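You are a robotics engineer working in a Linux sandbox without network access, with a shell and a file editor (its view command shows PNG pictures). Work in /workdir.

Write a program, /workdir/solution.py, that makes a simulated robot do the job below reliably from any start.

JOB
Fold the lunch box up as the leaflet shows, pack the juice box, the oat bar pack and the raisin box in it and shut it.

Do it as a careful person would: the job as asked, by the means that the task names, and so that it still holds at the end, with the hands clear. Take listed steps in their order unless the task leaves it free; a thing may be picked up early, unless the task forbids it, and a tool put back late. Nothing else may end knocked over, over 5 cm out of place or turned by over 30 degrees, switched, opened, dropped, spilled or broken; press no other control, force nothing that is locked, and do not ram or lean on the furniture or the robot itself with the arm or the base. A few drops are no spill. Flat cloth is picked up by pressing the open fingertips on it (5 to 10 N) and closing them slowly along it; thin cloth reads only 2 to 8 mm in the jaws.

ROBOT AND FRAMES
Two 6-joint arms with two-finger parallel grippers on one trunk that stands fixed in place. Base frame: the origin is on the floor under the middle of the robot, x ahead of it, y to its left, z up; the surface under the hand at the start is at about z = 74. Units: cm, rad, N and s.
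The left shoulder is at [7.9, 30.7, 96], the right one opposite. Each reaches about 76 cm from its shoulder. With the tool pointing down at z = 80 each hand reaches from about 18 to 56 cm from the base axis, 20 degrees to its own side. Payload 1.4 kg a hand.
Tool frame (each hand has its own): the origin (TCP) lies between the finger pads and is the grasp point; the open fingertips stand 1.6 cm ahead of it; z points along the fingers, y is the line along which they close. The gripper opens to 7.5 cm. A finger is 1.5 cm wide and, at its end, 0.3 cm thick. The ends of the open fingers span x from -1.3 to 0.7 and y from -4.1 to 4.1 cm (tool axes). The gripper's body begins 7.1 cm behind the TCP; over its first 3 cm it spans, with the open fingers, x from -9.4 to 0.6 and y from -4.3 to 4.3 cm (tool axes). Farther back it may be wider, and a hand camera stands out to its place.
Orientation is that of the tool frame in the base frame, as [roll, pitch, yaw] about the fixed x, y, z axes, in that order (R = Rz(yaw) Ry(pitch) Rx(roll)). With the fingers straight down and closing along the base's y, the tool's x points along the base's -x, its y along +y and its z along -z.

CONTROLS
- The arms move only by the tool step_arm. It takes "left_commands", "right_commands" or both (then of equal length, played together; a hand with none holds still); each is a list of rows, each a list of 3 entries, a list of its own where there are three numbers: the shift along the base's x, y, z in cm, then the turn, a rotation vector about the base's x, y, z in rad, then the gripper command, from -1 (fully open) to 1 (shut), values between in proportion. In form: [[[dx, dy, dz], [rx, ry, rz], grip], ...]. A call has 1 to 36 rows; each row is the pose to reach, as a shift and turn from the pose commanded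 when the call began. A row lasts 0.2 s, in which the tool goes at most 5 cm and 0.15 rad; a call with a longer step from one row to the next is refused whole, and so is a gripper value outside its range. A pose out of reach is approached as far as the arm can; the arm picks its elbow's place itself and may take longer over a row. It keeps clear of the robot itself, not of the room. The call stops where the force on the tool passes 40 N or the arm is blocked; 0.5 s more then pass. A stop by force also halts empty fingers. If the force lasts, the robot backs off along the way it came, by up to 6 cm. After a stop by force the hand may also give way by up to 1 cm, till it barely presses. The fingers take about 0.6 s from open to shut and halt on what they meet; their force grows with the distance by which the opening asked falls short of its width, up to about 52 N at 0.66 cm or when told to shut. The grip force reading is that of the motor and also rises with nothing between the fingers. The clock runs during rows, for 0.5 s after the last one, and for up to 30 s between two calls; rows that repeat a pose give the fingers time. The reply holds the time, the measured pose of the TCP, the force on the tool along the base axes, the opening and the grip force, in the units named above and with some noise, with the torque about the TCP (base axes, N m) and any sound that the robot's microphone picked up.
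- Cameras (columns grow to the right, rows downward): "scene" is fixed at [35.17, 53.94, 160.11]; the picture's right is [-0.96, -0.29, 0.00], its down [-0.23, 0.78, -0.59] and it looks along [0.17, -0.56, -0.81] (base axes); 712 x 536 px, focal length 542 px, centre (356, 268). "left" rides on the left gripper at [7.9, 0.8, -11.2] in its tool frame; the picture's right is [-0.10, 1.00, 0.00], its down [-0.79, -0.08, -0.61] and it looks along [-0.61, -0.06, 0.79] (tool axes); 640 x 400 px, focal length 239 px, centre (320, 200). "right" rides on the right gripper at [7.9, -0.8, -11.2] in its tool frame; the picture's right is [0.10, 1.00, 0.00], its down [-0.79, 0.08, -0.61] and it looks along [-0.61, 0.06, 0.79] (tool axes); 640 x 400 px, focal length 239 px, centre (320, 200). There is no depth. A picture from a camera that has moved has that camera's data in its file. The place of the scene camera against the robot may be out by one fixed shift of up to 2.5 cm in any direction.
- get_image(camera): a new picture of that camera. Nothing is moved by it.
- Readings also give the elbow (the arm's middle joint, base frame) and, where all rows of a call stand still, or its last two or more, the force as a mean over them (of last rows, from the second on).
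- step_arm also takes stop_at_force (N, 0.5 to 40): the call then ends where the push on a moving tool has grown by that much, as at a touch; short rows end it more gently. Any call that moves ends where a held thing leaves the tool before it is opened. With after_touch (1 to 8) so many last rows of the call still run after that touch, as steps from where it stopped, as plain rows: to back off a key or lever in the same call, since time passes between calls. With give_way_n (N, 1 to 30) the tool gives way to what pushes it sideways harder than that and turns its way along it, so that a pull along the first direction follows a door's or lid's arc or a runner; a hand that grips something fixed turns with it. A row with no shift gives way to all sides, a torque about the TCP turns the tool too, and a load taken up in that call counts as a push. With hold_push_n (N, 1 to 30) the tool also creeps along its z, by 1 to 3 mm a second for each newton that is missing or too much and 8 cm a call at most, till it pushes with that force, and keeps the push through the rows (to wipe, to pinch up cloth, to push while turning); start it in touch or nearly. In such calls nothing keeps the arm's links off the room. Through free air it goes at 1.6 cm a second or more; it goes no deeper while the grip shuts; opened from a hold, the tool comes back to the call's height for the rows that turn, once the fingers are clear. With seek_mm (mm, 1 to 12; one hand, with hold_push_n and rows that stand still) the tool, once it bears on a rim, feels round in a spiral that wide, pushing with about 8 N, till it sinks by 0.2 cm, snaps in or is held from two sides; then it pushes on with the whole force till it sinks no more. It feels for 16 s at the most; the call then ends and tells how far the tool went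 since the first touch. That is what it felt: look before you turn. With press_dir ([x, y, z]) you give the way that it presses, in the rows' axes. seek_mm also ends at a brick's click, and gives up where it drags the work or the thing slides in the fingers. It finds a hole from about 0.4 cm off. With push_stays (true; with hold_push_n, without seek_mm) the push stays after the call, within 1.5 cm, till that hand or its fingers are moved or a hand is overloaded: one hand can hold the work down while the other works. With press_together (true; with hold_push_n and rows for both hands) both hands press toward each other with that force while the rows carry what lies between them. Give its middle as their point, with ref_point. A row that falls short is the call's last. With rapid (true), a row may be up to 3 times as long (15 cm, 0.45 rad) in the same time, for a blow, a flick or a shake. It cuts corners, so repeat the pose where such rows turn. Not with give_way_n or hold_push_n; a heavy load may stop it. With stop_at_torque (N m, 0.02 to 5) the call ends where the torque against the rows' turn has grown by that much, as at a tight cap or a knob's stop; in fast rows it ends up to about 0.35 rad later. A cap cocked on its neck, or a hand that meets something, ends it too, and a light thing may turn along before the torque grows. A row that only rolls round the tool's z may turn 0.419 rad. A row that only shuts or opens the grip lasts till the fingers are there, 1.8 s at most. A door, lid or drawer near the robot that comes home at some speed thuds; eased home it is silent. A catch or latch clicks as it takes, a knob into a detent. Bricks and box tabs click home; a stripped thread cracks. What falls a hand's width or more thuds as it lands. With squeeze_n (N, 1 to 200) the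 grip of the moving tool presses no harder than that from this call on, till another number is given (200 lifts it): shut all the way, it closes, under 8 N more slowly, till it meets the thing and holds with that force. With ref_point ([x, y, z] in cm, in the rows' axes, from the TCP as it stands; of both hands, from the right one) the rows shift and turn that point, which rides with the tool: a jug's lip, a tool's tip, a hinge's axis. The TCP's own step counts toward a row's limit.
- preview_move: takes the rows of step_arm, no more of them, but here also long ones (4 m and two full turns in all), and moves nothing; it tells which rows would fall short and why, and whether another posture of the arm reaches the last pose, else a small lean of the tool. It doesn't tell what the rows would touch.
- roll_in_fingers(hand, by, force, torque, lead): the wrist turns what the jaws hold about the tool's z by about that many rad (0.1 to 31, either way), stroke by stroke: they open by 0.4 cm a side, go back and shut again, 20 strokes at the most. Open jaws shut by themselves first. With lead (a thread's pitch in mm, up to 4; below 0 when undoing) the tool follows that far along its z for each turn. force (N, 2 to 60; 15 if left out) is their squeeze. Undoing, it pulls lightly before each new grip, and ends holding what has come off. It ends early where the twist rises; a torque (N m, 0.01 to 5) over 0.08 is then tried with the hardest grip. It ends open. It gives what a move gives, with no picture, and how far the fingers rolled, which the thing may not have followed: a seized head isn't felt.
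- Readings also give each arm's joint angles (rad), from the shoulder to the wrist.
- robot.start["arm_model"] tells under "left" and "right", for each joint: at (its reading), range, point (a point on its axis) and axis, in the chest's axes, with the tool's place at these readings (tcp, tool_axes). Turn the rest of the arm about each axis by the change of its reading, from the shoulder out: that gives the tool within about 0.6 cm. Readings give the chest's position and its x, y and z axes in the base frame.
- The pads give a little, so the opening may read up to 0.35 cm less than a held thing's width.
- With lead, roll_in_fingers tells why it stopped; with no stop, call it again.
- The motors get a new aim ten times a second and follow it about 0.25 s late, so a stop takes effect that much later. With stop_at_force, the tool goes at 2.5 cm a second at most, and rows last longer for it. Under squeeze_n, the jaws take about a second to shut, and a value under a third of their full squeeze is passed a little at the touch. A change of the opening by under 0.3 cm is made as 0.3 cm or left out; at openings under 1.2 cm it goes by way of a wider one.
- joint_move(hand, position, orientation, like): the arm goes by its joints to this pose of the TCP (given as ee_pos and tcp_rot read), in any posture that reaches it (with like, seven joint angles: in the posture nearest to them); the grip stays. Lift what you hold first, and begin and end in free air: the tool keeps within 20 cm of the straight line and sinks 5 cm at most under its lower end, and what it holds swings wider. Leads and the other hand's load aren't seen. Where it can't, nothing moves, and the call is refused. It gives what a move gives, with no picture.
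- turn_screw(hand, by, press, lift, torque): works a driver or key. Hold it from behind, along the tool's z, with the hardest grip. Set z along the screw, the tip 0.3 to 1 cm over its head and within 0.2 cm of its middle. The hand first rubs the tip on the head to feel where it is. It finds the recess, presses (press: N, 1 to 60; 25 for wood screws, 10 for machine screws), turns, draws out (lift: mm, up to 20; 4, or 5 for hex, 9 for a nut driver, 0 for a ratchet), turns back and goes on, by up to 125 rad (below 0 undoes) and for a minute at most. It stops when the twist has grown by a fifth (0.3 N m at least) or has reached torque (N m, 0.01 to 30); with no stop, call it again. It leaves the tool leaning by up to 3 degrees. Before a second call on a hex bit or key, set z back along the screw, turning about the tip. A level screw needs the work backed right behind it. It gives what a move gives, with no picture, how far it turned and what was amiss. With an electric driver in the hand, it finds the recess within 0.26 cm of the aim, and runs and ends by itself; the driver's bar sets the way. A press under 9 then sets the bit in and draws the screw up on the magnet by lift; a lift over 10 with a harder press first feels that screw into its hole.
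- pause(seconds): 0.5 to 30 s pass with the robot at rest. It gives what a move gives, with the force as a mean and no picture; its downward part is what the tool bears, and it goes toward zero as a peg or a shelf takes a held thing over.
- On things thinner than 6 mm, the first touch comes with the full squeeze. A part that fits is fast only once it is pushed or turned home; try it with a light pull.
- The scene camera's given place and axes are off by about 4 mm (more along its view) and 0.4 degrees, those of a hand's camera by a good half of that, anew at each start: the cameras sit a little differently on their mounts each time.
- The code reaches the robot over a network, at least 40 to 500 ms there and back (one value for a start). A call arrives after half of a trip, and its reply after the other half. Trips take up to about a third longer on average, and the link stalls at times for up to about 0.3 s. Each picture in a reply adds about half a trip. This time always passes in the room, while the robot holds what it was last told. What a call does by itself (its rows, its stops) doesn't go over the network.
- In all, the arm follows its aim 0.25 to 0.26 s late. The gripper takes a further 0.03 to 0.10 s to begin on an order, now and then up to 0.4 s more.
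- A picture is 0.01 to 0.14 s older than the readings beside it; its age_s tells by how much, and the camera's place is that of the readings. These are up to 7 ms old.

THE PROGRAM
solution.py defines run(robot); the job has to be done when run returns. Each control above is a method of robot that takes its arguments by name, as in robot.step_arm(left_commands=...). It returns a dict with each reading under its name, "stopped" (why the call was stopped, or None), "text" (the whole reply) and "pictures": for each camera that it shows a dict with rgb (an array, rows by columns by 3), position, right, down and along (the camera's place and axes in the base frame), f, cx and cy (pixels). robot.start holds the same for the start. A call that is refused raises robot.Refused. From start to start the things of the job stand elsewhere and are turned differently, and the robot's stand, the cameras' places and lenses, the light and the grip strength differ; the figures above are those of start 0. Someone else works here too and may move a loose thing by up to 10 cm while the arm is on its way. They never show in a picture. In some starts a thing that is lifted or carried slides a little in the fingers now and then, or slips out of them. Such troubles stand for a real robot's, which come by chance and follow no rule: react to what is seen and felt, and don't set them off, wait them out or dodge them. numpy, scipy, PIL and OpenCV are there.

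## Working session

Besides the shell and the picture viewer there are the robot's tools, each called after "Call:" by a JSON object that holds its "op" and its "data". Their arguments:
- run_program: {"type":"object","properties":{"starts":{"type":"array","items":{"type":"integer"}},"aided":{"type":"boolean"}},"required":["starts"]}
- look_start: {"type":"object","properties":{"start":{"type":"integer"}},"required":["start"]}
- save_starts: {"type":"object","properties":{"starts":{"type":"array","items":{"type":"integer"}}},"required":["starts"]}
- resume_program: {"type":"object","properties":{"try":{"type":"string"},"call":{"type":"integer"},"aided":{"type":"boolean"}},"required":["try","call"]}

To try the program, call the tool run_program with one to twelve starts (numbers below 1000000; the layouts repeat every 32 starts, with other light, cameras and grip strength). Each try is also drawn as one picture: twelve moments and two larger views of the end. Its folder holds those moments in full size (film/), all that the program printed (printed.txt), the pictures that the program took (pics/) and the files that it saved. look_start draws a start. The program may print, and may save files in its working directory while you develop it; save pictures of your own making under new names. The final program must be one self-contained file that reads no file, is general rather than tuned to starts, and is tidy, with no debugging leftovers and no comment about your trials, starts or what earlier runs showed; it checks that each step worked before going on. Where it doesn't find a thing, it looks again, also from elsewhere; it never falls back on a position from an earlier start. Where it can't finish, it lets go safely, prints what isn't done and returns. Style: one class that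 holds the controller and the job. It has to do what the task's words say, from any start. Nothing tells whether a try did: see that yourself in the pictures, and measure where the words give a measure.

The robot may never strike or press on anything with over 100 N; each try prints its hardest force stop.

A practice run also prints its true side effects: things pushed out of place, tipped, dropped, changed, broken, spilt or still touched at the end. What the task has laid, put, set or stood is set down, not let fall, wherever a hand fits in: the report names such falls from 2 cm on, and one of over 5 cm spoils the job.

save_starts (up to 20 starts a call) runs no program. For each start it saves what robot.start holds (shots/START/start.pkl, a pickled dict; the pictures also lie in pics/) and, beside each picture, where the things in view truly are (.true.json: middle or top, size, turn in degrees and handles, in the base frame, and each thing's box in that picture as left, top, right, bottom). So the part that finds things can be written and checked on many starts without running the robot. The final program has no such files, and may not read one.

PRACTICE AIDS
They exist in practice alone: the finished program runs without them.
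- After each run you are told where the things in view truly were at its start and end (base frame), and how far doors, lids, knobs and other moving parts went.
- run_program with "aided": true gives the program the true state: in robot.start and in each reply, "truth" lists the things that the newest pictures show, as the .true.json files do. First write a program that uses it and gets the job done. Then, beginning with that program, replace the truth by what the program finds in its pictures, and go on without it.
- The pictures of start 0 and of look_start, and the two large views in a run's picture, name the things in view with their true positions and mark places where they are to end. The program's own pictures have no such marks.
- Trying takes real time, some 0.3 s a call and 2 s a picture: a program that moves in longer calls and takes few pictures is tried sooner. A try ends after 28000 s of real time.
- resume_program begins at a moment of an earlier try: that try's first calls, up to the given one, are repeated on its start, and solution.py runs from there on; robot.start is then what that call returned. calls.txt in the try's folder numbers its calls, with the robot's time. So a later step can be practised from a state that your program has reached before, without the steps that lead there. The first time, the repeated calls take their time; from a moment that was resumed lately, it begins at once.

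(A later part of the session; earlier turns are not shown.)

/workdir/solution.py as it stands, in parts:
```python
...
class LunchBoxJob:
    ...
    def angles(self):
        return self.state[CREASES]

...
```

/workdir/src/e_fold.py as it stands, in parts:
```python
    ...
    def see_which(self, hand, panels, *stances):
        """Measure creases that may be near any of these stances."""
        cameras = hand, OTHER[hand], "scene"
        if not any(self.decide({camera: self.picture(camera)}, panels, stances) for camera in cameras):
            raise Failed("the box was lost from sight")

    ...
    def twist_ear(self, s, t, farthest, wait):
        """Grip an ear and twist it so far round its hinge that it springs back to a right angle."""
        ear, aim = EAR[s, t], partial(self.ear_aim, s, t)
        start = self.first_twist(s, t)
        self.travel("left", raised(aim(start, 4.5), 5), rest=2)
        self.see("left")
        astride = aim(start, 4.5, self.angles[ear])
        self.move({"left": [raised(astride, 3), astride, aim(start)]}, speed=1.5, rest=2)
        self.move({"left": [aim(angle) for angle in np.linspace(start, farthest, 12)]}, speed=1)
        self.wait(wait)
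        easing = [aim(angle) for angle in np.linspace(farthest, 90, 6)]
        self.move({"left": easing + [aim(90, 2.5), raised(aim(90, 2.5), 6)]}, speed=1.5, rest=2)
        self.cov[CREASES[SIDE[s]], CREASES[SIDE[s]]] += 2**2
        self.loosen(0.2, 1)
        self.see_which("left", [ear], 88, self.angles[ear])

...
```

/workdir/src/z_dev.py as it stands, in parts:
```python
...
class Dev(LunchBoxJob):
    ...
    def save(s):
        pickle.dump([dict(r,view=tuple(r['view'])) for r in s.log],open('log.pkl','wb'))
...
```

View /tmp/m.png

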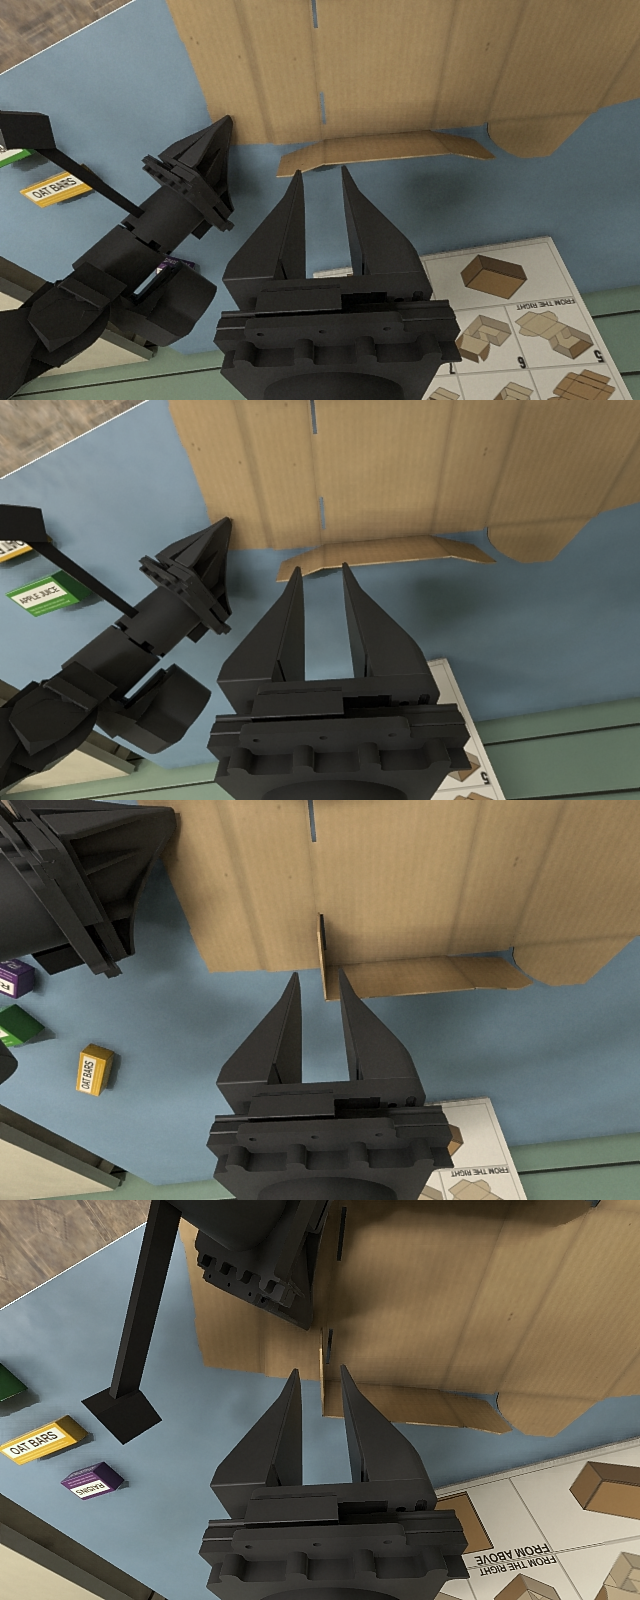

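```bash
cd /workdir; python3 - <<'E'
f='src/e_fold.py'; s=open(f).read(); a='self.see_which("left", [ear], 88, self.angles[ear])'; assert s.count(a)==1
open(f,'w').write(s.replace(a,'self.see_which("left", [ear], 88, self.angles[ear], -17)'))
E
./mk final; python3 -c "import ast;ast.parse(open('solution.py').read())"; awk 'length>120' solution.py; python3 -m pyflakes solution.py 2>&1 | head; grep -c "" solution.py; grep -nE "pickle|open\(|truth|debug" solution.py; head -40 solution.py; tail -5 solution.py; cp -r src src_bak_109; cp solution.py sol_109.py
```

```text
python3.13: No module named pyflakes
1977
"""Fold the lunch box, pack the three snacks in it and shut it.

Lengths are in cm. The box frame has its origin in the middle of the box's floor,
u across the blank, v towards the lid and w up. The hands' readings are off by
several degrees, so one Kalman filter estimates the arms' errors, the box's place
and its crease angles from pictures, and all moves are given in true coordinates.
"""
import re
from collections import namedtuple
from contextlib import suppress
from functools import partial
from itertools import product

import cv2
import numpy as np
from scipy.ndimage import median_filter
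from scipy.optimize import least_squares
from scipy.spatial.distance import cdist
from scipy.spatial.transform import Rotation

TABLE = 74.0
UP = np.array([0.0, 0.0, 1.0])
HANDS = ("left", "right")

# ---------------------------------------------------------------- arms

SIGN = {"left": 1, "right": -1}
OTHER = {"left": "right", "right": "left"}
JOINT_LOW = np.array([-2.583, -1.536, 0.035, -1.536, 0.035, -2.059])
JOINT_HIGH = np.array([3.019, 2.059, 3.054, 1.536, 3.107, 2.059])
STIFFNESS = np.array([8000, 8000, 8000, 1000, 1000, 1000])  # N cm / rad
FRICTION_LAG = np.radians([0.2, 0.3, 0.2, 0.18, 0.2, 0.2])
UPPER_ARM, FOREARM, FOREARM_BEND = 26.4, np.hypot(24.5, 6.0), np.arctan2(6.0, 24.5)
FLANGE = np.array([[0.0, 0, 1], [0, 1, 0], [-1, 0, 0]])
TIP = np.array([-0.1, 0.0, 1.6])  # the end of the fingers in the tool frame
OPEN = 7.5
MOST_GIVE = 11.0  # an arm that trails its command by much more counts as blocked
SETTLING_ROWS = 8  # after a long move, a nearly stretched arm takes this long to come to where it is read
LANDING_STEP = 0.3  # in longer rows the fingers would knock on the table
SLIDE_PRESS = 5.0
        print("The lunch box is folded, packed and shut.")


def run(robot):
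    LunchBoxJob(robot).run()
```

Call:
{"op": "run_program", "data": {"starts": [2016,2051,2085,2119,2154,2188,2222,2257,2291,2326,2361,2398], "aided": false}}

```text
start 2016: the program ran to its end; ended at 1418 s after 454 calls; force stops 0; side effects: none; picture: runs/109_start2016/film.png
truly, at the start (base frame, cm): lunch box middle [44.1, -2.6, 74.1], turned 31.0 degrees; juice box middle [42.5, -21.5, 75.6], turned 26.0 degrees; lunch box inside top [44.0, -2.5, 74.2], turned 31.0 degrees; oat bar pack middle [42.4, -34.4, 74.9], turned 26.0 degrees; raisin box middle [68.1, -14.0, 75.0], turned 148.0 degrees; lunch box left front ear middle [39.0, -16.7, 74.1], turned to 0.0 degrees (shut 90.0, open 0.0); lunch box left side middle [34.1, -8.7, 74.1], turned to 0.0 degrees (shut 90.0, open 0.0); lunch box lid flap middle [29.3, 21.6, 74.1], turned to -0.0 degrees (shut 90.0, open 0.0); lunch box right lid wing middle [42.9, 19.7, 74.1], turned to 0.0 degrees (shut 90.0, open 0.0); lunch box wall top middle [50.9, -13.8, 74.1], turned to 0.0 degrees (shut 90.0, open 0.0); lunch box left back ear middle [29.2, -0.6, 74.1], turned to 0.0 degrees (shut 90.0, open 0.0); lunch box front wall middle [49.2, -11.0, 74.1], turned to -0.0 degrees (shut 90.0, open 0.0); lunch box inner wall middle [52.6, -16.7, 74.1], turned to 0.0 degrees (shut 90.0, open 0.0); lunch box lid middle [34.0, 13.9, 74.1], turned to -0.0 degrees (shut 90.0, open 0.0); lunch box right back ear middle [49.1, 11.5, 74.1], turned to 0.0 degrees (shut 90.0, open 0.0); lunch box back wall middle [39.0, 5.8, 74.1], turned to 0.0 degrees (shut 90.0, open 0.0)
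truly, at the end (base frame, cm): lunch box middle [38.9, -1.3, 74.1], turned 1.0 degrees; lunch box wall top middle [39.1, -7.8, 80.3], turned to 80.0 degrees (shut 90.0, open 0.0); lunch box front wall middle [39.1, -8.0, 77.2], turned to 89.6 degrees (shut 90.0, open 0.0); lunch box inner wall middle [39.0, -7.5, 77.3], turned to 99.3 degrees (shut 90.0, open 0.0); lunch box back wall middle [38.8, 5.5, 77.2], turned to 88.1 degrees (shut 90.0, open 0.0); lunch box left lid wing middle [30.7, -1.2, 77.9], turned to 90.2 degrees (shut 90.0, open 0.0); lunch box left side middle [30.3, -1.4, 77.2], turned to 89.5 degrees (shut 90.0, open 0.0)
truly, parts that move: lunch box left front ear turns from 90 (shut) to 0 (open) degrees: 0 at the start, -30.9 to 155.9 on the way, 89.6 at the end; lunch box left side turns from 90 (shut) to 0 (open) degrees: 0 at the start, -0.1 to 151.1 on the way, 89.5 at the end; lunch box lid flap turns from 90 (shut) to 0 (open) degrees: -0 at the start, -0 to 127.1 on the way, 87.3 at the end; lunch box right lid wing turns from 90 (shut) to 0 (open) degrees: 0 at the start, 0 to 171.5 on the way, 95.2 at the end; lunch box wall top turns from 90 (shut) to 0 (open) degrees: 0 at the start, -0.4 to 87.5 on the way, 80 at the end; lunch box left back ear turns from 90 (shut) to 0 (open) degrees: 0 at the start, -30.8 to 164.4 on the way, 90.2 at the end; lunch box front wall turns from 90 (shut) to 0 (open) degrees: -0 at the start, -2.3 to 90.4 on the way, 89.6 at the end; lunch box inner wall turns from 90 (shut) to 0 (open) degrees: 0 at the start, 0 to 123.3 on the way, 99.3 at the end
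Trouble with the far side: the box is not where it was
Trouble with the far wing: stopped in row 5 (left hand): the arm was blocked (hand on something outside); the commanded pose is now the measured one
The lunch box is folded, packed and shut.

start 2051: the program ran to its end; ended at 1601 s after 494 calls; force stops 0; side effects: none; picture: runs/109_start2051/film.png
truly, at the start (base frame, cm): lunch box middle [41.6, 22.4, 74.1], turned -172.0 degrees; juice box middle [30.9, -11.3, 75.5], turned -65.0 degrees; lunch box inside top [41.6, 22.3, 74.2], turned -172.0 degrees; oat bar pack middle [47.5, -24.5, 74.9], turned -148.0 degrees; raisin box middle [28.5, -21.9, 75.0], turned -29.0 degrees; lunch box right back ear middle [31.4, 11.5, 74.1], turned to 0.0 degrees (shut 90.0, open 0.0); lunch box right side middle [30.0, 20.8, 74.1], turned to -0.0 degrees (shut 90.0, open 0.0); lunch box right lid wing middle [34.0, 1.5, 74.1], turned to 0.0 degrees (shut 90.0, open 0.0); lunch box back wall middle [43.0, 12.7, 74.1], turned to -0.0 degrees (shut 90.0, open 0.0); lunch box lid middle [44.4, 3.4, 74.1], turned to 0.0 degrees (shut 90.0, open 0.0); lunch box right front ear middle [28.7, 30.1, 74.1], turned to -0.0 degrees (shut 90.0, open 0.0); lunch box lid flap middle [45.7, -5.6, 74.1], turned to -0.0 degrees (shut 90.0, open 0.0); lunch box front wall middle [40.2, 32.2, 74.1], turned to -0.0 degrees (shut 90.0, open 0.0); lunch box left back ear middle [54.5, 14.8, 74.1], turned to 0.0 degrees (shut 90.0, open 0.0); lunch box left lid wing middle [54.9, 4.5, 74.1], turned to 0.0 degrees (shut 90.0, open 0.0); lunch box wall top middle [39.7, 35.5, 74.1], turned to -0.0 degrees (shut 90.0, open 0.0)
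truly, at the end (base frame, cm): lunch box wall top middle [39.1, -7.0, 80.3], turned to 84.8 degrees (shut 90.0, open 0.0); lunch box front wall middle [39.1, -7.2, 77.2], turned to 89.6 degrees (shut 90.0, open 0.0); lunch box inner wall middle [39.1, -6.7, 77.3], turned to 94.5 degrees (shut 90.0, open 0.0); lunch box back wall middle [38.9, 6.4, 77.2], turned to 88.1 degrees (shut 90.0, open 0.0); lunch box lid flap middle [39.1, -6.3, 77.4], turned to 87.3 degrees (shut 90.0, open 0.0)
truly, parts that move: lunch box right back ear turns from 90 (shut) to 0 (open) degrees: 0 at the start, -24.2 to 163.3 on the way, 90 at the end; lunch box right side turns from 90 (shut) to 0 (open) degrees: -0 at the start, -0 to 148 on the way, 89.4 at the end; lunch box right lid wing turns from 90 (shut) to 0 (open) degrees: 0 at the start, 0 to 159.3 on the way, 88.8 at the end; lunch box back wall turns from 90 (shut) to 0 (open) degrees: -0 at the start, -2 to 90.4 on the way, 88.1 at the end; lunch box lid turns from 90 (shut) to 0 (open) degrees: 0 at the start, -13.6 to 92.6 on the way, 92.6 at the end; lunch box right front ear turns from 90 (shut) to 0 (open) degrees: -0 at the start, -24.2 to 157.7 on the way, 89.6 at the end; lunch box lid flap turns from 90 (shut) to 0 (open) degrees: -0 at the start, -0 to 126.2 on the way, 87.3 at the end; lunch box front wall turns from 90 (shut) to 0 (open) degrees: -0 at the start, -1.2 to 90.4 on the way, 89.6 at the end
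Trouble with the far side: left hand out of reach, approached as far as the arm can: row 22 (row 22: the arm would meet the robot's body; short by 0.6 cm and 0.0 rad)
Trouble with the far side: left hand out of reach, approached as far as the arm can: row 19 (row 19: the arm would meet the other arm; short by 1.1 cm and 0.0 rad)
Trouble with an ear: an ear is not seen to stay in
The lunch box is folded, packed and shut.

start 2085: the program ran to its end; ended at 1380 s after 454 calls; force stops 0; side effects: none; picture: runs/109_start2085/film.png
truly, at the start (base frame, cm): lunch box middle [47.0, 7.5, 74.1], turned 130.0 degrees; juice box middle [58.1, -17.4, 75.5], turned -130.0 degrees; lunch box inside top [46.9, 7.5, 74.2], turned 130.0 degrees; oat bar pack middle [32.1, -26.5, 74.9], turned 92.0 degrees; raisin box middle [44.5, -25.4, 75.0], turned 139.0 degrees; lunch box right lid wing middle [25.1, 2.9, 74.1], turned to 0.0 degrees (shut 90.0, open 0.0); lunch box lid middle [32.2, -4.9, 74.1], turned to -0.0 degrees (shut 90.0, open 0.0); lunch box right back ear middle [32.2, 10.4, 74.1], turned to 0.0 degrees (shut 90.0, open 0.0); lunch box back wall middle [39.5, 1.2, 74.1], turned to -0.0 degrees (shut 90.0, open 0.0); lunch box lid flap middle [25.3, -10.7, 74.1], turned to -0.0 degrees (shut 90.0, open 0.0); lunch box right side middle [39.4, 16.5, 74.1], turned to -0.0 degrees (shut 90.0, open 0.0); lunch box left lid wing middle [38.8, -13.2, 74.1], turned to 0.0 degrees (shut 90.0, open 0.0); lunch box left back ear middle [47.3, -7.4, 74.1], turned to 0.0 degrees (shut 90.0, open 0.0); lunch box left side middle [54.5, -1.4, 74.1], turned to -0.0 degrees (shut 90.0, open 0.0); lunch box right front ear middle [46.6, 22.5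, 74.1], turned to -0.0 degrees (shut 90.0, open 0.0); lunch box front wall middle [54.5, 13.9, 74.1], turned to -0.0 degrees (shut 90.0, open 0.0)
truly, at the end (base frame, cm): lunch box wall top middle [39.1, -6.8, 80.3], turned to 81.1 degrees (shut 90.0, open 0.0); lunch box front wall middle [39.1, -7.1, 77.2], turned to 89.6 degrees (shut 90.0, open 0.0); lunch box inner wall middle [39.1, -6.6, 77.3], turned to 98.1 degrees (shut 90.0, open 0.0); lunch box back wall middle [38.9, 6.5, 77.2], turned to 88.2 degrees (shut 90.0, open 0.0)
truly, parts that move: lunch box right lid wing turns from 90 (shut) to 0 (open) degrees: 0 at the start, 0 to 162.5 on the way, 90.2 at the end; lunch box lid turns from 90 (shut) to 0 (open) degrees: -0 at the start, -1.2 to 92.9 on the way, 92.9 at the end; lunch box right back ear turns from 90 (shut) to 0 (open) degrees: 0 at the start, -18.9 to 162.1 on the way, 90.2 at the end; lunch box back wall turns from 90 (shut) to 0 (open) degrees: -0 at the start, -2.1 to 90.4 on the way, 88.2 at the end; lunch box lid flap turns from 90 (shut) to 0 (open) degrees: -0 at the start, -0 to 123.3 on the way, 87.1 at the end; lunch box right side turns from 90 (shut) to 0 (open) degrees: -0 at the start, -0 to 146.2 on the way, 89.5 at the end; lunch box left lid wing turns from 90 (shut) to 0 (open) degrees: 0 at the start, 0 to 161.7 on the way, 89.6 at the end; lunch box left back ear turns from 90 (shut) to 0 (open) degrees: 0 at the start, -28.5 to 164.8 on the way, 90.3 at the end
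Trouble with putting the oat bar pack aside: the oat bar pack is not in the jaws
The lunch box is folded, packed and shut.

start 2119: the program ran to its end; ended at 1469 s after 468 calls; force stops 0; side effects: none; picture: runs/109_start2119/film.png
truly, at the start (base frame, cm): lunch box middle [49.3, 16.4, 74.1], turned 2.0 degrees; juice box middle [61.5, -9.6, 75.5], turned -19.0 degrees; lunch box inside top [49.3, 16.5, 74.2], turned 2.0 degrees; oat bar pack middle [43.0, -20.0, 74.9], turned -120.0 degrees; raisin box middle [64.3, -26.0, 75.0], turned 70.0 degrees; lunch box left side middle [37.6, 15.9, 74.1], turned to -0.0 degrees (shut 90.0, open 0.0); lunch box left front ear middle [38.0, 6.5, 74.1], turned to -0.0 degrees (shut 90.0, open 0.0); lunch box left back ear middle [37.2, 25.3, 74.1], turned to 0.0 degrees (shut 90.0, open 0.0); lunch box front wall middle [49.6, 6.5, 74.1], turned to -0.0 degrees (shut 90.0, open 0.0); lunch box wall top middle [49.8, 3.2, 74.1], turned to -0.0 degrees (shut 90.0, open 0.0); lunch box back wall middle [48.9, 26.2, 74.1], turned to -0.0 degrees (shut 90.0, open 0.0); lunch box inner wall middle [49.9, -0.1, 74.1], turned to -0.0 degrees (shut 90.0, open 0.0); lunch box left lid wing middle [38.0, 35.6, 74.1], turned to 0.0 degrees (shut 90.0, open 0.0); lunch box lid middle [48.5, 35.6, 74.1], turned to 0.0 degrees (shut 90.0, open 0.0); lunch box right side middle [61.0, 16.8, 74.1], turned to -0.0 degrees (shut 90.0, open 0.0); lunch box right front ear middle [61.3, 7.4, 74.1], turned to -0.0 degrees (shut 90.0, open 0.0)
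truly, at the end (base frame, cm): lunch box wall top middle [38.6, -7.3, 80.3], turned to 87.0 degrees (shut 90.0, open 0.0); lunch box front wall middle [38.6, -7.5, 77.2], turned to 89.6 degrees (shut 90.0, open 0.0); lunch box inner wall middle [38.6, -7.0, 77.3], turned to 92.3 degrees (shut 90.0, open 0.0); lunch box back wall middle [38.6, 6.0, 77.2], turned to 88.1 degrees (shut 90.0, open 0.0)
truly, parts that move: lunch box left side turns from 90 (shut) to 0 (open) degrees: -0 at the start, -0 to 151.8 on the way, 89.5 at the end; lunch box left front ear turns from 90 (shut) to 0 (open) degrees: -0 at the start, -34.4 to 155.9 on the way, 89.6 at the end; lunch box left back ear turns from 90 (shut) to 0 (open) degrees: 0 at the start, -34.3 to 164.7 on the way, 90.2 at the end; lunch box front wall turns from 90 (shut) to 0 (open) degrees: -0 at the start, -1.6 to 90.4 on the way, 89.6 at the end; lunch box wall top turns from 90 (shut) to 0 (open) degrees: -0 at the start, -0.5 to 97.8 on the way, 87 at the end; lunch box back wall turns from 90 (shut) to 0 (open) degrees: -0 at the start, -1.4 to 90.4 on the way, 88.1 at the end; lunch box inner wall turns from 90 (shut) to 0 (open) degrees: -0 at the start, -0 to 105.5 on the way, 92.3 at the end; lunch box left lid wing turns from 90 (shut) to 0 (open) degrees: 0 at the start, 0 to 167.9 on the way, 90 at the end
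Trouble with the near side: stopped in row 5 (left hand): the arm was blocked (hand on something outside); the commanded pose is now the measured one
Trouble with the near side: stopped in row 5 (left hand): the arm was blocked (hand on something outside); the commanded pose is now the measured one
The lunch box is folded, packed and shut.

start 2154: the program ran to its end; ended at 1342 s after 433 calls; force stops 0; side effects: none; picture: runs/109_start2154/film.png
truly, at the start (base frame, cm): lunch box middle [50.5, 19.3, 74.1], turned -22.0 degrees; juice box middle [64.9, -1.5, 75.5], turned 171.0 degrees; lunch box inside top [50.6, 19.4, 74.2], turned -22.0 degrees; oat bar pack middle [46.0, -15.5, 74.9], turned 83.0 degrees; raisin box middle [60.6, -20.0, 75.0], turned 105.0 degrees; lunch box left front ear middle [36.2, 15.0, 74.1], turned to -0.0 degrees (shut 90.0, open 0.0); lunch box left side middle [39.7, 23.7, 74.1], turned to -0.0 degrees (shut 90.0, open 0.0); lunch box wall top middle [45.6, 7.1, 74.1], turned to -0.0 degrees (shut 90.0, open 0.0); lunch box inner wall middle [44.3, 4.1, 74.1], turned to -0.0 degrees (shut 90.0, open 0.0); lunch box front wall middle [46.8, 10.2, 74.1], turned to -0.0 degrees (shut 90.0, open 0.0); lunch box left back ear middle [43.3, 32.4, 74.1], turned to 0.0 degrees (shut 90.0, open 0.0); lunch box right front ear middle [57.8, 6.2, 74.1], turned to -0.0 degrees (shut 90.0, open 0.0); lunch box back wall middle [54.2, 28.4, 74.1], turned to -0.0 degrees (shut 90.0, open 0.0); lunch box right side middle [61.4, 14.9, 74.1], turned to -0.0 degrees (shut 90.0, open 0.0); lunch box left lid wing middle [48.2, 41.5, 74.1], turned to 0.0 degrees (shut 90.0, open 0.0); lunch box right back ear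 middle [64.9, 23.6, 74.1], turned to 0.0 degrees (shut 90.0, open 0.0)
truly, at the end (base frame, cm): lunch box wall top middle [40.8, -7.9, 80.3], turned to 83.6 degrees (shut 90.0, open 0.0); lunch box front wall middle [40.8, -8.1, 77.2], turned to 89.6 degrees (shut 90.0, open 0.0); lunch box inner wall middle [40.8, -7.6, 77.3], turned to 95.7 degrees (shut 90.0, open 0.0); lunch box back wall middle [40.5, 5.4, 77.2], turned to 88.2 degrees (shut 90.0, open 0.0); lunch box left lid wing middle [32.4, -1.3, 77.9], turned to 90.2 degrees (shut 90.0, open 0.0); lunch box left side middle [32.0, -1.6, 77.2], turned to 89.5 degrees (shut 90.0, open 0.0)
truly, parts that move: lunch box left front ear turns from 90 (shut) to 0 (open) degrees: -0 at the start, -29.8 to 156.4 on the way, 89.6 at the end; lunch box left side turns from 90 (shut) to 0 (open) degrees: -0 at the start, -0.3 to 150.9 on the way, 89.5 at the end; lunch box wall top turns from 90 (shut) to 0 (open) degrees: -0 at the start, -0.4 to 88.9 on the way, 83.6 at the end; lunch box inner wall turns from 90 (shut) to 0 (open) degrees: -0 at the start, -0 to 122.9 on the way, 95.7 at the end; lunch box front wall turns from 90 (shut) to 0 (open) degrees: -0 at the start, -2.6 to 90.5 on the way, 89.6 at the end; lunch box left back ear turns from 90 (shut) to 0 (open) degrees: 0 at the start, -29.7 to 164.7 on the way, 90.7 at the end; lunch box right front ear turns from 90 (shut) to 0 (open) degrees: -0 at the start, -18.9 to 157.7 on the way, 89.6 at the end; lunch box back wall turns from 90 (shut) to 0 (open) degrees: -0 at the start, -2.1 to 90.4 on the way, 88.2 at the end
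The lunch box is folded, packed and shut.

start 2188: the program ran to its end; ended at 1499 s after 431 calls; force stops 0; side effects: none; picture: runs/109_start2188/film.png
truly, at the start (base frame, cm): lunch box middle [47.3, 32.3, 74.1], turned 39.0 degrees; juice box middle [62.2, -16.6, 75.5], turned -50.0 degrees; lunch box inside top [47.2, 32.4, 74.2], turned 39.0 degrees; oat bar pack middle [43.7, -0.2, 74.9], turned -158.0 degrees; raisin box middle [57.3, 0.5, 75.0], turned 11.0 degrees; lunch box left side middle [38.2, 24.9, 74.1], turned to 0.0 degrees (shut 90.0, open 0.0); lunch box left front ear middle [44.2, 17.6, 74.1], turned to -0.0 degrees (shut 90.0, open 0.0); lunch box left back ear middle [32.3, 32.2, 74.1], turned to 0.0 degrees (shut 90.0, open 0.0); lunch box left lid wing middle [26.7, 40.8, 74.1], turned to 0.0 degrees (shut 90.0, open 0.0); lunch box front wall middle [53.5, 24.7, 74.1], turned to -0.0 degrees (shut 90.0, open 0.0); lunch box back wall middle [41.1, 39.9, 74.1], turned to -0.0 degrees (shut 90.0, open 0.0); lunch box wall top middle [55.6, 22.1, 74.1], turned to -0.0 degrees (shut 90.0, open 0.0); lunch box inner wall middle [57.7, 19.6, 74.1], turned to 0.0 degrees (shut 90.0, open 0.0); lunch box lid middle [35.1, 47.2, 74.1], turned to -0.0 degrees (shut 90.0, open 0.0); lunch box right side middle [56.4, 39.7, 74.1], turned to -0.0 degrees (shut 90.0, open 0.0)
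truly, at the end (base frame, cm): lunch box wall top middle [41.9, -7.1, 80.3], turned to 82.6 degrees (shut 90.0, open 0.0); lunch box front wall middle [41.9, -7.3, 77.2], turned to 89.6 degrees (shut 90.0, open 0.0); lunch box inner wall middle [41.9, -6.8, 77.3], turned to 96.7 degrees (shut 90.0, open 0.0); lunch box back wall middle [41.6, 6.2, 77.2], turned to 88.2 degrees (shut 90.0, open 0.0)
truly, parts that move: lunch box left side turns from 90 (shut) to 0 (open) degrees: 0 at the start, -0.2 to 150.5 on the way, 89.7 at the end; lunch box left front ear turns from 90 (shut) to 0 (open) degrees: -0 at the start, -28 to 156.9 on the way, 89.6 at the end; lunch box left back ear turns from 90 (shut) to 0 (open) degrees: 0 at the start, -27.9 to 165 on the way, 91.2 at the end; lunch box left lid wing turns from 90 (shut) to 0 (open) degrees: 0 at the start, -0.1 to 164.6 on the way, 90.8 at the end; lunch box front wall turns from 90 (shut) to 0 (open) degrees: -0 at the start, -0.9 to 90.5 on the way, 89.6 at the end; lunch box back wall turns from 90 (shut) to 0 (open) degrees: -0 at the start, -0.6 to 90.4 on the way, 88.2 at the end; lunch box wall top turns from 90 (shut) to 0 (open) degrees: -0 at the start, -0.4 to 88.9 on the way, 82.6 at the end; lunch box inner wall turns from 90 (shut) to 0 (open) degrees: 0 at the start, 0 to 123.6 on the way, 96.7 at the end
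The lunch box is folded, packed and shut.

start 2222: the program ran to its end; ended at 1425 s after 436 calls; force stops 0; side effects: none; picture: runs/109_start2222/film.png
truly, at the start (base frame, cm): lunch box middle [40.7, 26.7, 74.1], turned -4.0 degrees; juice box middle [49.2, -13.5, 75.5], turned -31.0 degrees; lunch box inside top [40.7, 26.9, 74.2], turned -4.0 degrees; oat bar pack middle [47.5, -25.7, 74.9], turned 180.0 degrees; raisin box middle [41.4, -3.7, 75.0], turned 116.0 degrees; lunch box left front ear middle [28.5, 18.1, 74.1], turned to -0.0 degrees (shut 90.0, open 0.0); lunch box front wall middle [40.1, 16.9, 74.1], turned to -0.0 degrees (shut 90.0, open 0.0); lunch box left side middle [29.1, 27.5, 74.1], turned to -0.0 degrees (shut 90.0, open 0.0); lunch box wall top middle [39.9, 13.6, 74.1], turned to -0.0 degrees (shut 90.0, open 0.0); lunch box inner wall middle [39.7, 10.3, 74.1], turned to -0.0 degrees (shut 90.0, open 0.0); lunch box left back ear middle [29.7, 36.9, 74.1], turned to 0.0 degrees (shut 90.0, open 0.0); lunch box back wall middle [41.4, 36.5, 74.1], turned to -0.0 degrees (shut 90.0, open 0.0); lunch box right front ear middle [51.8, 16.6, 74.1], turned to -0.0 degrees (shut 90.0, open 0.0); lunch box right side middle [52.4, 26.0, 74.1], turned to -0.0 degrees (shut 90.0, open 0.0); lunch box right back ear middle [53.0, 35.4, 74.1], turned to 0.0 degrees (shut 90.0, open 0.0); lunch box left lid wing middle [31.5, 47.0, 74.1], turned to 0.0 degrees (shut 90.0, open 0.0)
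truly, at the end (base frame, cm): lunch box wall top middle [39.3, -6.9, 80.3], turned to 80.4 degrees (shut 90.0, open 0.0); lunch box front wall middle [39.3, -7.1, 77.2], turned to 89.6 degrees (shut 90.0, open 0.0); lunch box inner wall middle [39.3, -6.6, 77.3], turned to 98.9 degrees (shut 90.0, open 0.0); lunch box back wall middle [39.1, 6.4, 77.2], turned to 88.1 degrees (shut 90.0, open 0.0)
truly, parts that move: lunch box left front ear turns from 90 (shut) to 0 (open) degrees: -0 at the start, -33.2 to 157.1 on the way, 89.6 at the end; lunch box front wall turns from 90 (shut) to 0 (open) degrees: -0 at the start, -1.6 to 90.5 on the way, 89.6 at the end; lunch box left side turns from 90 (shut) to 0 (open) degrees: -0 at the start, -0 to 151.6 on the way, 89.7 at the end; lunch box wall top turns from 90 (shut) to 0 (open) degrees: -0 at the start, -0.4 to 87.4 on the way, 80.4 at the end; lunch box inner wall turns from 90 (shut) to 0 (open) degrees: -0 at the start, -0 to 127.4 on the way, 98.9 at the end; lunch box left back ear turns from 90 (shut) to 0 (open) degrees: 0 at the start, -33.1 to 163.8 on the way, 89.9 at the end; lunch box back wall turns from 90 (shut) to 0 (open) degrees: -0 at the start, -2.1 to 90.4 on the way, 88.1 at the end; lunch box right front ear turns from 90 (shut) to 0 (open) degrees: -0 at the start, -18.4 to 157.5 on the way, 89.6 at the end
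Trouble with an ear: an ear is not seen to stay in
Trouble with an ear: an ear is not seen to stay in
Trouble with packing the juice box: it slipped out of the fingers
The lunch box is folded, packed and shut.

start 2257: the program ran to its end; ended at 1361 s after 438 calls; force stops 0; side effects: none; picture: runs/109_start2257/film.png
truly, at the start (base frame, cm): lunch box middle [50.1, 2.6, 74.1], turned 108.0 degrees; juice box middle [41.8, -19.0, 75.5], turned 1.0 degrees; lunch box inside top [50.0, 2.6, 74.2], turned 108.0 degrees; oat bar pack middle [53.0, -31.1, 74.9], turned 130.0 degrees; raisin box middle [35.8, -27.5, 75.0], turned -145.0 degrees; lunch box right lid wing middle [28.2, 6.6, 74.1], turned to 0.0 degrees (shut 90.0, open 0.0); lunch box lid middle [31.8, -3.3, 74.1], turned to -0.0 degrees (shut 90.0, open 0.0); lunch box lid flap middle [23.2, -6.1, 74.1], turned to -0.0 degrees (shut 90.0, open 0.0); lunch box right back ear middle [37.6, 10.8, 74.1], turned to 0.0 degrees (shut 90.0, open 0.0); lunch box back wall middle [40.8, -0.4, 74.1], turned to -0.0 degrees (shut 90.0, open 0.0); lunch box left lid wing middle [34.7, -13.5, 74.1], turned to 0.0 degrees (shut 90.0, open 0.0); lunch box right side middle [46.5, 13.7, 74.1], turned to -0.0 degrees (shut 90.0, open 0.0); lunch box left back ear middle [44.8, -11.4, 74.1], turned to 0.0 degrees (shut 90.0, open 0.0); lunch box left side middle [53.7, -8.5, 74.1], turned to -0.0 degrees (shut 90.0, open 0.0); lunch box right front ear middle [55.5, 16.6, 74.1], turned to -0.0 degrees (shut 90.0, open 0.0); lunch box front wall middle [59.5, 5.6, 74.1], turned to -0.0 degrees (shut 90.0, open 0.0)
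truly, at the end (base frame, cm): lunch box wall top middle [39.3, -7.2, 80.3], turned to 81.4 degrees (shut 90.0, open 0.0); lunch box front wall middle [39.3, -7.4, 77.2], turned to 89.6 degrees (shut 90.0, open 0.0); lunch box inner wall middle [39.3, -6.9, 77.3], turned to 97.9 degrees (shut 90.0, open 0.0); lunch box lid flap middle [39.3, -6.5, 77.5], turned to 87.5 degrees (shut 90.0, open 0.0); lunch box back wall middle [39.0, 6.2, 77.2], turned to 88.1 degrees (shut 90.0, open 0.0); lunch box left lid wing middle [30.9, -0.6, 77.9], turned to 89.9 degrees (shut 90.0, open 0.0); lunch box left side middle [30.5, -0.8, 77.2], turned to 89.5 degrees (shut 90.0, open 0.0)
truly, parts that move: lunch box right lid wing turns from 90 (shut) to 0 (open) degrees: 0 at the start, -0.1 to 161 on the way, 89.2 at the end; lunch box lid turns from 90 (shut) to 0 (open) degrees: -0 at the start, -1.3 to 92.5 on the way, 92.5 at the end; lunch box lid flap turns from 90 (shut) to 0 (open) degrees: -0 at the start, -0 to 125.8 on the way, 87.5 at the end; lunch box right back ear turns from 90 (shut) to 0 (open) degrees: 0 at the start, -20.1 to 161.3 on the way, 89.8 at the end; lunch box back wall turns from 90 (shut) to 0 (open) degrees: -0 at the start, -1.4 to 90.4 on the way, 88.1 at the end; lunch box left lid wing turns from 90 (shut) to 0 (open) degrees: 0 at the start, 0 to 163.8 on the way, 89.9 at the end; lunch box right side turns from 90 (shut) to 0 (open) degrees: -0 at the start, -0 to 146.6 on the way, 89.5 at the end; lunch box left back ear turns from 90 (shut) to 0 (open) degrees: 0 at the start, -27.8 to 164.3 on the way, 89.9 at the end
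Trouble with an ear: an ear is not seen to stay in
Trouble with the far wing: a panel is not seen to stay up
The lunch box is folded, packed and shut.

start 2291: the program ran to its end; ended at 1502 s after 481 calls; force stops 0; side effects: none; picture: runs/109_start2291/film.png
truly, at the start (base frame, cm): lunch box middle [33.9, 14.6, 74.1], turned 175.0 degrees; juice box middle [40.8, -33.8, 75.5], turned -166.0 degrees; lunch box inside top [33.8, 14.5, 74.2], turned 175.0 degrees; oat bar pack middle [27.1, -24.2, 74.9], turned -127.0 degrees; raisin box middle [24.5, -35.6, 75.0], turned 88.0 degrees; lunch box lid middle [32.3, -4.6, 74.1], turned to 0.0 degrees (shut 90.0, open 0.0); lunch box right lid wing middle [21.7, -4.1, 74.1], turned to 0.0 degrees (shut 90.0, open 0.0); lunch box back wall middle [33.1, 4.8, 74.1], turned to -0.0 degrees (shut 90.0, open 0.0); lunch box right back ear middle [21.5, 6.1, 74.1], turned to 0.0 degrees (shut 90.0, open 0.0); lunch box lid flap middle [31.6, -13.6, 74.1], turned to -0.0 degrees (shut 90.0, open 0.0); lunch box left lid wing middle [42.8, -5.8, 74.1], turned to 0.0 degrees (shut 90.0, open 0.0); lunch box right side middle [22.2, 15.5, 74.1], turned to -0.0 degrees (shut 90.0, open 0.0); lunch box left back ear middle [44.7, 4.3, 74.1], turned to 0.0 degrees (shut 90.0, open 0.0); lunch box left side middle [45.5, 13.6, 74.1], turned to -0.0 degrees (shut 90.0, open 0.0); lunch box right front ear middle [23.0, 24.9, 74.1], turned to -0.0 degrees (shut 90.0, open 0.0); lunch box front wall middle [34.6, 24.4, 74.1], turned to -0.0 degrees (shut 90.0, open 0.0)
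truly, at the end (base frame, cm): lunch box wall top middle [39.2, -7.6, 80.3], turned to 87.4 degrees (shut 90.0, open 0.0); lunch box front wall middle [39.2, -7.8, 77.2], turned to 89.6 degrees (shut 90.0, open 0.0); lunch box inner wall middle [39.2, -7.3, 77.3], turned to 92.0 degrees (shut 90.0, open 0.0); lunch box lid flap middle [39.2, -7.0, 77.5], turned to 87.4 degrees (shut 90.0, open 0.0); lunch box back wall middle [38.9, 5.7, 77.2], turned to 88.1 degrees (shut 90.0, open 0.0); lunch box left lid wing middle [30.8, -1.0, 77.9], turned to 89.3 degrees (shut 90.0, open 0.0); lunch box left side middle [30.4, -1.3, 77.2], turned to 89.4 degrees (shut 90.0, open 0.0)
truly, parts that move: lunch box lid turns from 90 (shut) to 0 (open) degrees: 0 at the start, -1.5 to 92.6 on the way, 92.6 at the end; lunch box right lid wing turns from 90 (shut) to 0 (open) degrees: 0 at the start, 0 to 163.1 on the way, 90.6 at the end; lunch box back wall turns from 90 (shut) to 0 (open) degrees: -0 at the start, -1.3 to 90.4 on the way, 88.1 at the end; lunch box right back ear turns from 90 (shut) to 0 (open) degrees: 0 at the start, -21.8 to 161.6 on the way, 89.6 at the end; lunch box lid flap turns from 90 (shut) to 0 (open) degrees: -0 at the start, -0 to 125.9 on the way, 87.4 at the end; lunch box left lid wing turns from 90 (shut) to 0 (open) degrees: 0 at the start, -0.1 to 161.9 on the way, 89.3 at the end; lunch box right side turns from 90 (shut) to 0 (open) degrees: -0 at the start, -0 to 147.2 on the way, 89.5 at the end; lunch box left back ear turns from 90 (shut) to 0 (open) degrees: 0 at the start, -27.7 to 163.7 on the way, 89.8 at the end
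Trouble with packing the raisin box: it slipped out of the fingers
The lunch box is folded, packed and shut.

start 2326: the program ran to its end; ended at 1389 s after 455 calls; force stops 0; side effects: none; picture: runs/109_start2326/film.png
truly, at the start (base frame, cm): lunch box middle [38.9, 14.1, 74.1], turned 13.0 degrees; juice box middle [52.2, -18.5, 75.5], turned -35.0 degrees; lunch box inside top [38.9, 14.2, 74.2], turned 13.0 degrees; oat bar pack middle [36.4, -24.3, 74.9], turned -127.0 degrees; raisin box middle [22.9, -16.9, 75.0], turned 37.0 degrees; lunch box left side middle [27.5, 11.4, 74.1], turned to -0.0 degrees (shut 90.0, open 0.0); lunch box left front ear middle [29.6, 2.3, 74.1], turned to -0.0 degrees (shut 90.0, open 0.0); lunch box left back ear middle [25.4, 20.6, 74.1], turned to 0.0 degrees (shut 90.0, open 0.0); lunch box front wall middle [41.1, 4.5, 74.1], turned to -0.0 degrees (shut 90.0, open 0.0); lunch box inner wall middle [42.6, -2.0, 74.1], turned to -0.0 degrees (shut 90.0, open 0.0); lunch box back wall middle [36.7, 23.6, 74.1], turned to -0.0 degrees (shut 90.0, open 0.0); lunch box wall top middle [41.9, 1.2, 74.1], turned to -0.0 degrees (shut 90.0, open 0.0); lunch box right side middle [50.3, 16.7, 74.1], turned to -0.0 degrees (shut 90.0, open 0.0); lunch box left lid wing middle [24.2, 30.8, 74.1], turned to 0.0 degrees (shut 90.0, open 0.0); lunch box right front ear middle [52.4, 7.5, 74.1], turned to -0.0 degrees (shut 90.0, open 0.0); lunch box lid middle [34.6, 32.8, 74.1], turned to 0.0 degrees (shut 90.0, open 0.0)
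truly, at the end (base frame, cm): lunch box wall top middle [38.8, -6.4, 80.3], turned to 88.7 degrees (shut 90.0, open 0.0); lunch box front wall middle [38.8, -6.6, 77.2], turned to 89.6 degrees (shut 90.0, open 0.0); lunch box back wall middle [38.9, 6.9, 77.2], turned to 88.1 degrees (shut 90.0, open 0.0); lunch box inner wall middle [38.8, -6.1, 77.3], turned to 90.6 degrees (shut 90.0, open 0.0)
truly, parts that move: lunch box left side turns from 90 (shut) to 0 (open) degrees: -0 at the start, -0 to 151.6 on the way, 89.9 at the end; lunch box left front ear turns from 90 (shut) to 0 (open) degrees: -0 at the start, -33.5 to 157.2 on the way, 89.6 at the end; lunch box left back ear turns from 90 (shut) to 0 (open) degrees: 0 at the start, -33.4 to 164.6 on the way, 90.2 at the end; lunch box front wall turns from 90 (shut) to 0 (open) degrees: -0 at the start, -1.7 to 90.5 on the way, 89.6 at the end; lunch box inner wall turns from 90 (shut) to 0 (open) degrees: -0 at the start, -0.6 to 106 on the way, 90.6 at the end; lunch box back wall turns from 90 (shut) to 0 (open) degrees: -0 at the start, -0.8 to 90.4 on the way, 88.1 at the end; lunch box wall top turns from 90 (shut) to 0 (open) degrees: -0 at the start, -0.7 to 100.5 on the way, 88.7 at the end; lunch box right side turns from 90 (shut) to 0 (open) degrees: -0 at the start, -0 to 147.7 on the way, 89.6 at the end
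Trouble with finding the blank: right hand out of reach, approached as far as the arm can: row 6 (row 6: the arm can't take that pose from this posture; short by 0.3 cm and 0.122 rad)
Trouble with an ear: an ear is not seen to stay in
The lunch box is folded, packed and shut.

start 2361: the program ran to its end; ended at 1654 s after 532 calls; force stops 1, the hardest at 40 N; side effects: none; picture: runs/109_start2361/film.png
truly, at the start (base frame, cm): lunch box middle [38.2, 30.6, 74.1], turned 4.0 degrees; juice box middle [51.6, -6.7, 75.5], turned -155.0 degrees; lunch box inside top [38.2, 30.7, 74.2], turned 4.0 degrees; oat bar pack middle [41.7, -21.8, 74.9], turned -118.0 degrees; raisin box middle [63.0, -10.3, 75.0], turned 84.0 degrees; lunch box left front ear middle [27.3, 20.3, 74.1], turned to -0.0 degrees (shut 90.0, open 0.0); lunch box left side middle [26.6, 29.7, 74.1], turned to -0.0 degrees (shut 90.0, open 0.0); lunch box front wall middle [39.0, 20.8, 74.1], turned to -0.0 degrees (shut 90.0, open 0.0); lunch box wall top middle [39.3, 17.5, 74.1], turned to -0.0 degrees (shut 90.0, open 0.0); lunch box inner wall middle [39.5, 14.2, 74.1], turned to -0.0 degrees (shut 90.0, open 0.0); lunch box left back ear middle [25.9, 39.1, 74.1], turned to 0.0 degrees (shut 90.0, open 0.0); lunch box back wall middle [37.5, 40.4, 74.1], turned to -0.0 degrees (shut 90.0, open 0.0); lunch box right front ear middle [50.6, 22.1, 74.1], turned to -0.0 degrees (shut 90.0, open 0.0); lunch box right side middle [49.9, 31.5, 74.1], turned to -0.0 degrees (shut 90.0, open 0.0); lunch box right back ear middle [49.2, 40.9, 74.1], turned to 0.0 degrees (shut 90.0, open 0.0); lunch box left lid wing middle [26.2, 49.4, 74.1], turned to 0.0 degrees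 (shut 90.0, open 0.0)
truly, at the end (base frame, cm): lunch box wall top middle [39.9, -6.9, 80.3], turned to 83.2 degrees (shut 90.0, open 0.0); lunch box front wall middle [39.9, -7.1, 77.2], turned to 89.6 degrees (shut 90.0, open 0.0); lunch box inner wall middle [39.9, -6.6, 77.3], turned to 96.1 degrees (shut 90.0, open 0.0); lunch box lid flap middle [39.9, -6.2, 77.4], turned to 87.2 degrees (shut 90.0, open 0.0); lunch box back wall middle [39.7, 6.4, 77.2], turned to 88.2 degrees (shut 90.0, open 0.0)
truly, parts that move: lunch box left front ear turns from 90 (shut) to 0 (open) degrees: -0 at the start, -60.1 to 148.2 on the way, 89.6 at the end; lunch box left side turns from 90 (shut) to 0 (open) degrees: -0 at the start, -0 to 158 on the way, 89.5 at the end; lunch box front wall turns from 90 (shut) to 0 (open) degrees: -0 at the start, -1.4 to 91.1 on the way, 89.6 at the end; lunch box wall top turns from 90 (shut) to 0 (open) degrees: -0 at the start, -0.3 to 88.3 on the way, 83.2 at the end; lunch box inner wall turns from 90 (shut) to 0 (open) degrees: -0 at the start, -0 to 126.4 on the way, 96.1 at the end; lunch box left back ear turns from 90 (shut) to 0 (open) degrees: 0 at the start, -58.3 to 165.8 on the way, 91.2 at the end; lunch box back wall turns from 90 (shut) to 0 (open) degrees: -0 at the start, -2.6 to 90.4 on the way, 88.2 at the end; lunch box right front ear turns from 90 (shut) to 0 (open) degrees: -0 at the start, -10.6 to 158 on the way, 89.6 at the end
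Trouble with an ear: an ear is not seen to stay in
Trouble with the front wall: the front wall's edge could not be lifted
The lunch box is folded, packed and shut.

start 2398: the program ran to its end; ended at 1399 s after 450 calls; force stops 0; side effects: none; picture: runs/109_start2398/film.png
truly, at the start (base frame, cm): lunch box middle [33.7, 10.5, 74.1], turned 7.0 degrees; juice box middle [57.3, -16.0, 75.5], turned 112.0 degrees; lunch box inside top [33.6, 10.6, 74.2], turned 7.0 degrees; oat bar pack middle [36.5, -17.0, 74.9], turned -93.0 degrees; raisin box middle [48.0, -19.6, 75.0], turned 1.0 degrees; lunch box left front ear middle [23.3, -0.3, 74.1], turned to -0.0 degrees (shut 90.0, open 0.0); lunch box left side middle [22.0, 9.0, 74.1], turned to -0.0 degrees (shut 90.0, open 0.0); lunch box front wall middle [34.9, 0.8, 74.1], turned to -0.0 degrees (shut 90.0, open 0.0); lunch box wall top middle [35.3, -2.6, 74.1], turned to -0.0 degrees (shut 90.0, open 0.0); lunch box inner wall middle [35.7, -5.8, 74.1], turned to -0.0 degrees (shut 90.0, open 0.0); lunch box left back ear middle [20.9, 18.4, 74.1], turned to 0.0 degrees (shut 90.0, open 0.0); lunch box back wall middle [32.4, 20.2, 74.1], turned to -0.0 degrees (shut 90.0, open 0.0); lunch box right front ear middle [46.4, 2.6, 74.1], turned to -0.0 degrees (shut 90.0, open 0.0); lunch box right side middle [45.3, 12.0, 74.1], turned to -0.0 degrees (shut 90.0, open 0.0); lunch box right back ear middle [44.1, 21.3, 74.1], turned to 0.0 degrees (shut 90.0, open 0.0); lunch box left lid wing middle [20.7, 28.6, 74.1], turned to 0.0 degrees (shut 90.0, open 0.0)
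truly, at the end (base frame, cm): lunch box wall top middle [38.7, -6.7, 80.3], turned to 82.6 degrees (shut 90.0, open 0.0); lunch box front wall middle [38.8, -6.9, 77.2], turned to 89.6 degrees (shut 90.0, open 0.0); lunch box inner wall middle [38.7, -6.4, 77.3], turned to 96.6 degrees (shut 90.0, open 0.0); lunch box back wall middle [38.4, 6.6, 77.2], turned to 88.1 degrees (shut 90.0, open 0.0); lunch box left lid wing middle [30.3, -0.2, 77.9], turned to 89.6 degrees (shut 90.0, open 0.0)
truly, parts that move: lunch box left front ear turns from 90 (shut) to 0 (open) degrees: -0 at the start, -31.1 to 156.4 on the way, 89.6 at the end; lunch box left side turns from 90 (shut) to 0 (open) degrees: -0 at the start, -0 to 151.1 on the way, 89.5 at the end; lunch box front wall turns from 90 (shut) to 0 (open) degrees: -0 at the start, -2.2 to 90.5 on the way, 89.6 at the end; lunch box wall top turns from 90 (shut) to 0 (open) degrees: -0 at the start, -0.6 to 89.3 on the way, 82.6 at the end; lunch box inner wall turns from 90 (shut) to 0 (open) degrees: -0 at the start, -0.5 to 124.9 on the way, 96.6 at the end; lunch box left back ear turns from 90 (shut) to 0 (open) degrees: 0 at the start, -31 to 163.7 on the way, 90.1 at the end; lunch box back wall turns from 90 (shut) to 0 (open) degrees: -0 at the start, -1 to 90.4 on the way, 88.1 at the end; lunch box right front ear turns from 90 (shut) to 0 (open) degrees: -0 at the start, -25.4 to 157.5 on the way, 89.6 at the end
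Trouble with an ear: an ear is not seen to stay in
The lunch box is folded, packed and shut.
```

```bash
cd /workdir; ls runs/109_start2016 runs/109_start2016/film; ls runs/109_start2016/pics | grep png | tail -14 | tr '\n' ' '; grep -n "def stow" -A45 src/f_pack.py
```

```text
runs/109_start2016:
calls.txt
film
film.png
pics
printed.txt
solution.py

runs/109_start2016/film:
00_0s.png
01_47s.png
02_87s.png
03_149s.png
04_222s.png
05_330s.png
06_468s.png
07_654s.png
08_856s.png
09_1053s.png
10_1245s.png
11_1418s.png
453_right.png 458_right.png 463_right.png 465_right.png 467_right.png 471_right.png 476_right.png 479_right.png 481_right.png 485_right.png 490_right.png 492_right.png 506_left.png 509_right.png 176:    def stow(self, pack):
177-        """Lay a pack in the box and see that it is there. One that has fallen in is taken up again if it can be."""
178-        if pack not in self.laid_in and self.retries < TRIES - 1:
179-            place = self.locate(pack)
180-            if not lies(pack, place) or not self.plan_grip(pack, place, PACKING_LEANS):
181-                self.put_aside(pack)
182-            self.pick(pack, PACKING_LEANS)
183-            self.lay_in()
184-        sighting = self.sight_at(pack, self.at(0, 0))
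185-        if not sighting or sighting.miss > 1.5 or not self.in_tray(sighting.place):
186-            self.laid_in.discard(pack)
187-            raise Failed(f"the {pack.name} is not in the box")
188-
```

```bash
cd /workdir; python3 - <<'E'
import glob
from PIL import Image, ImageDraw
ds=sorted(glob.glob('runs/109_*'))
for name,pick in (('a',-4),('b',-1)):
    W=Image.new('RGB',(3*560,4*350))
    for i,d in enumerate(ds):
        p=sorted(glob.glob(d+'/pics/*.png'))
        if name=='a':
            r=[x for x in p[:-2] if 'right' in x]; f=r[-2]
        else: f=p[-1]
        im=Image.open(f).convert('RGB').resize((560,350)); ImageDraw.Draw(im).text((5,5),d[-4:]+' '+f.split('/')[-1],fill='yellow'); W.paste(im,(i%3*560,i//3*350))
    W.save(f'/tmp/chk_{name}.png')
E
```

```text
(no output)
```

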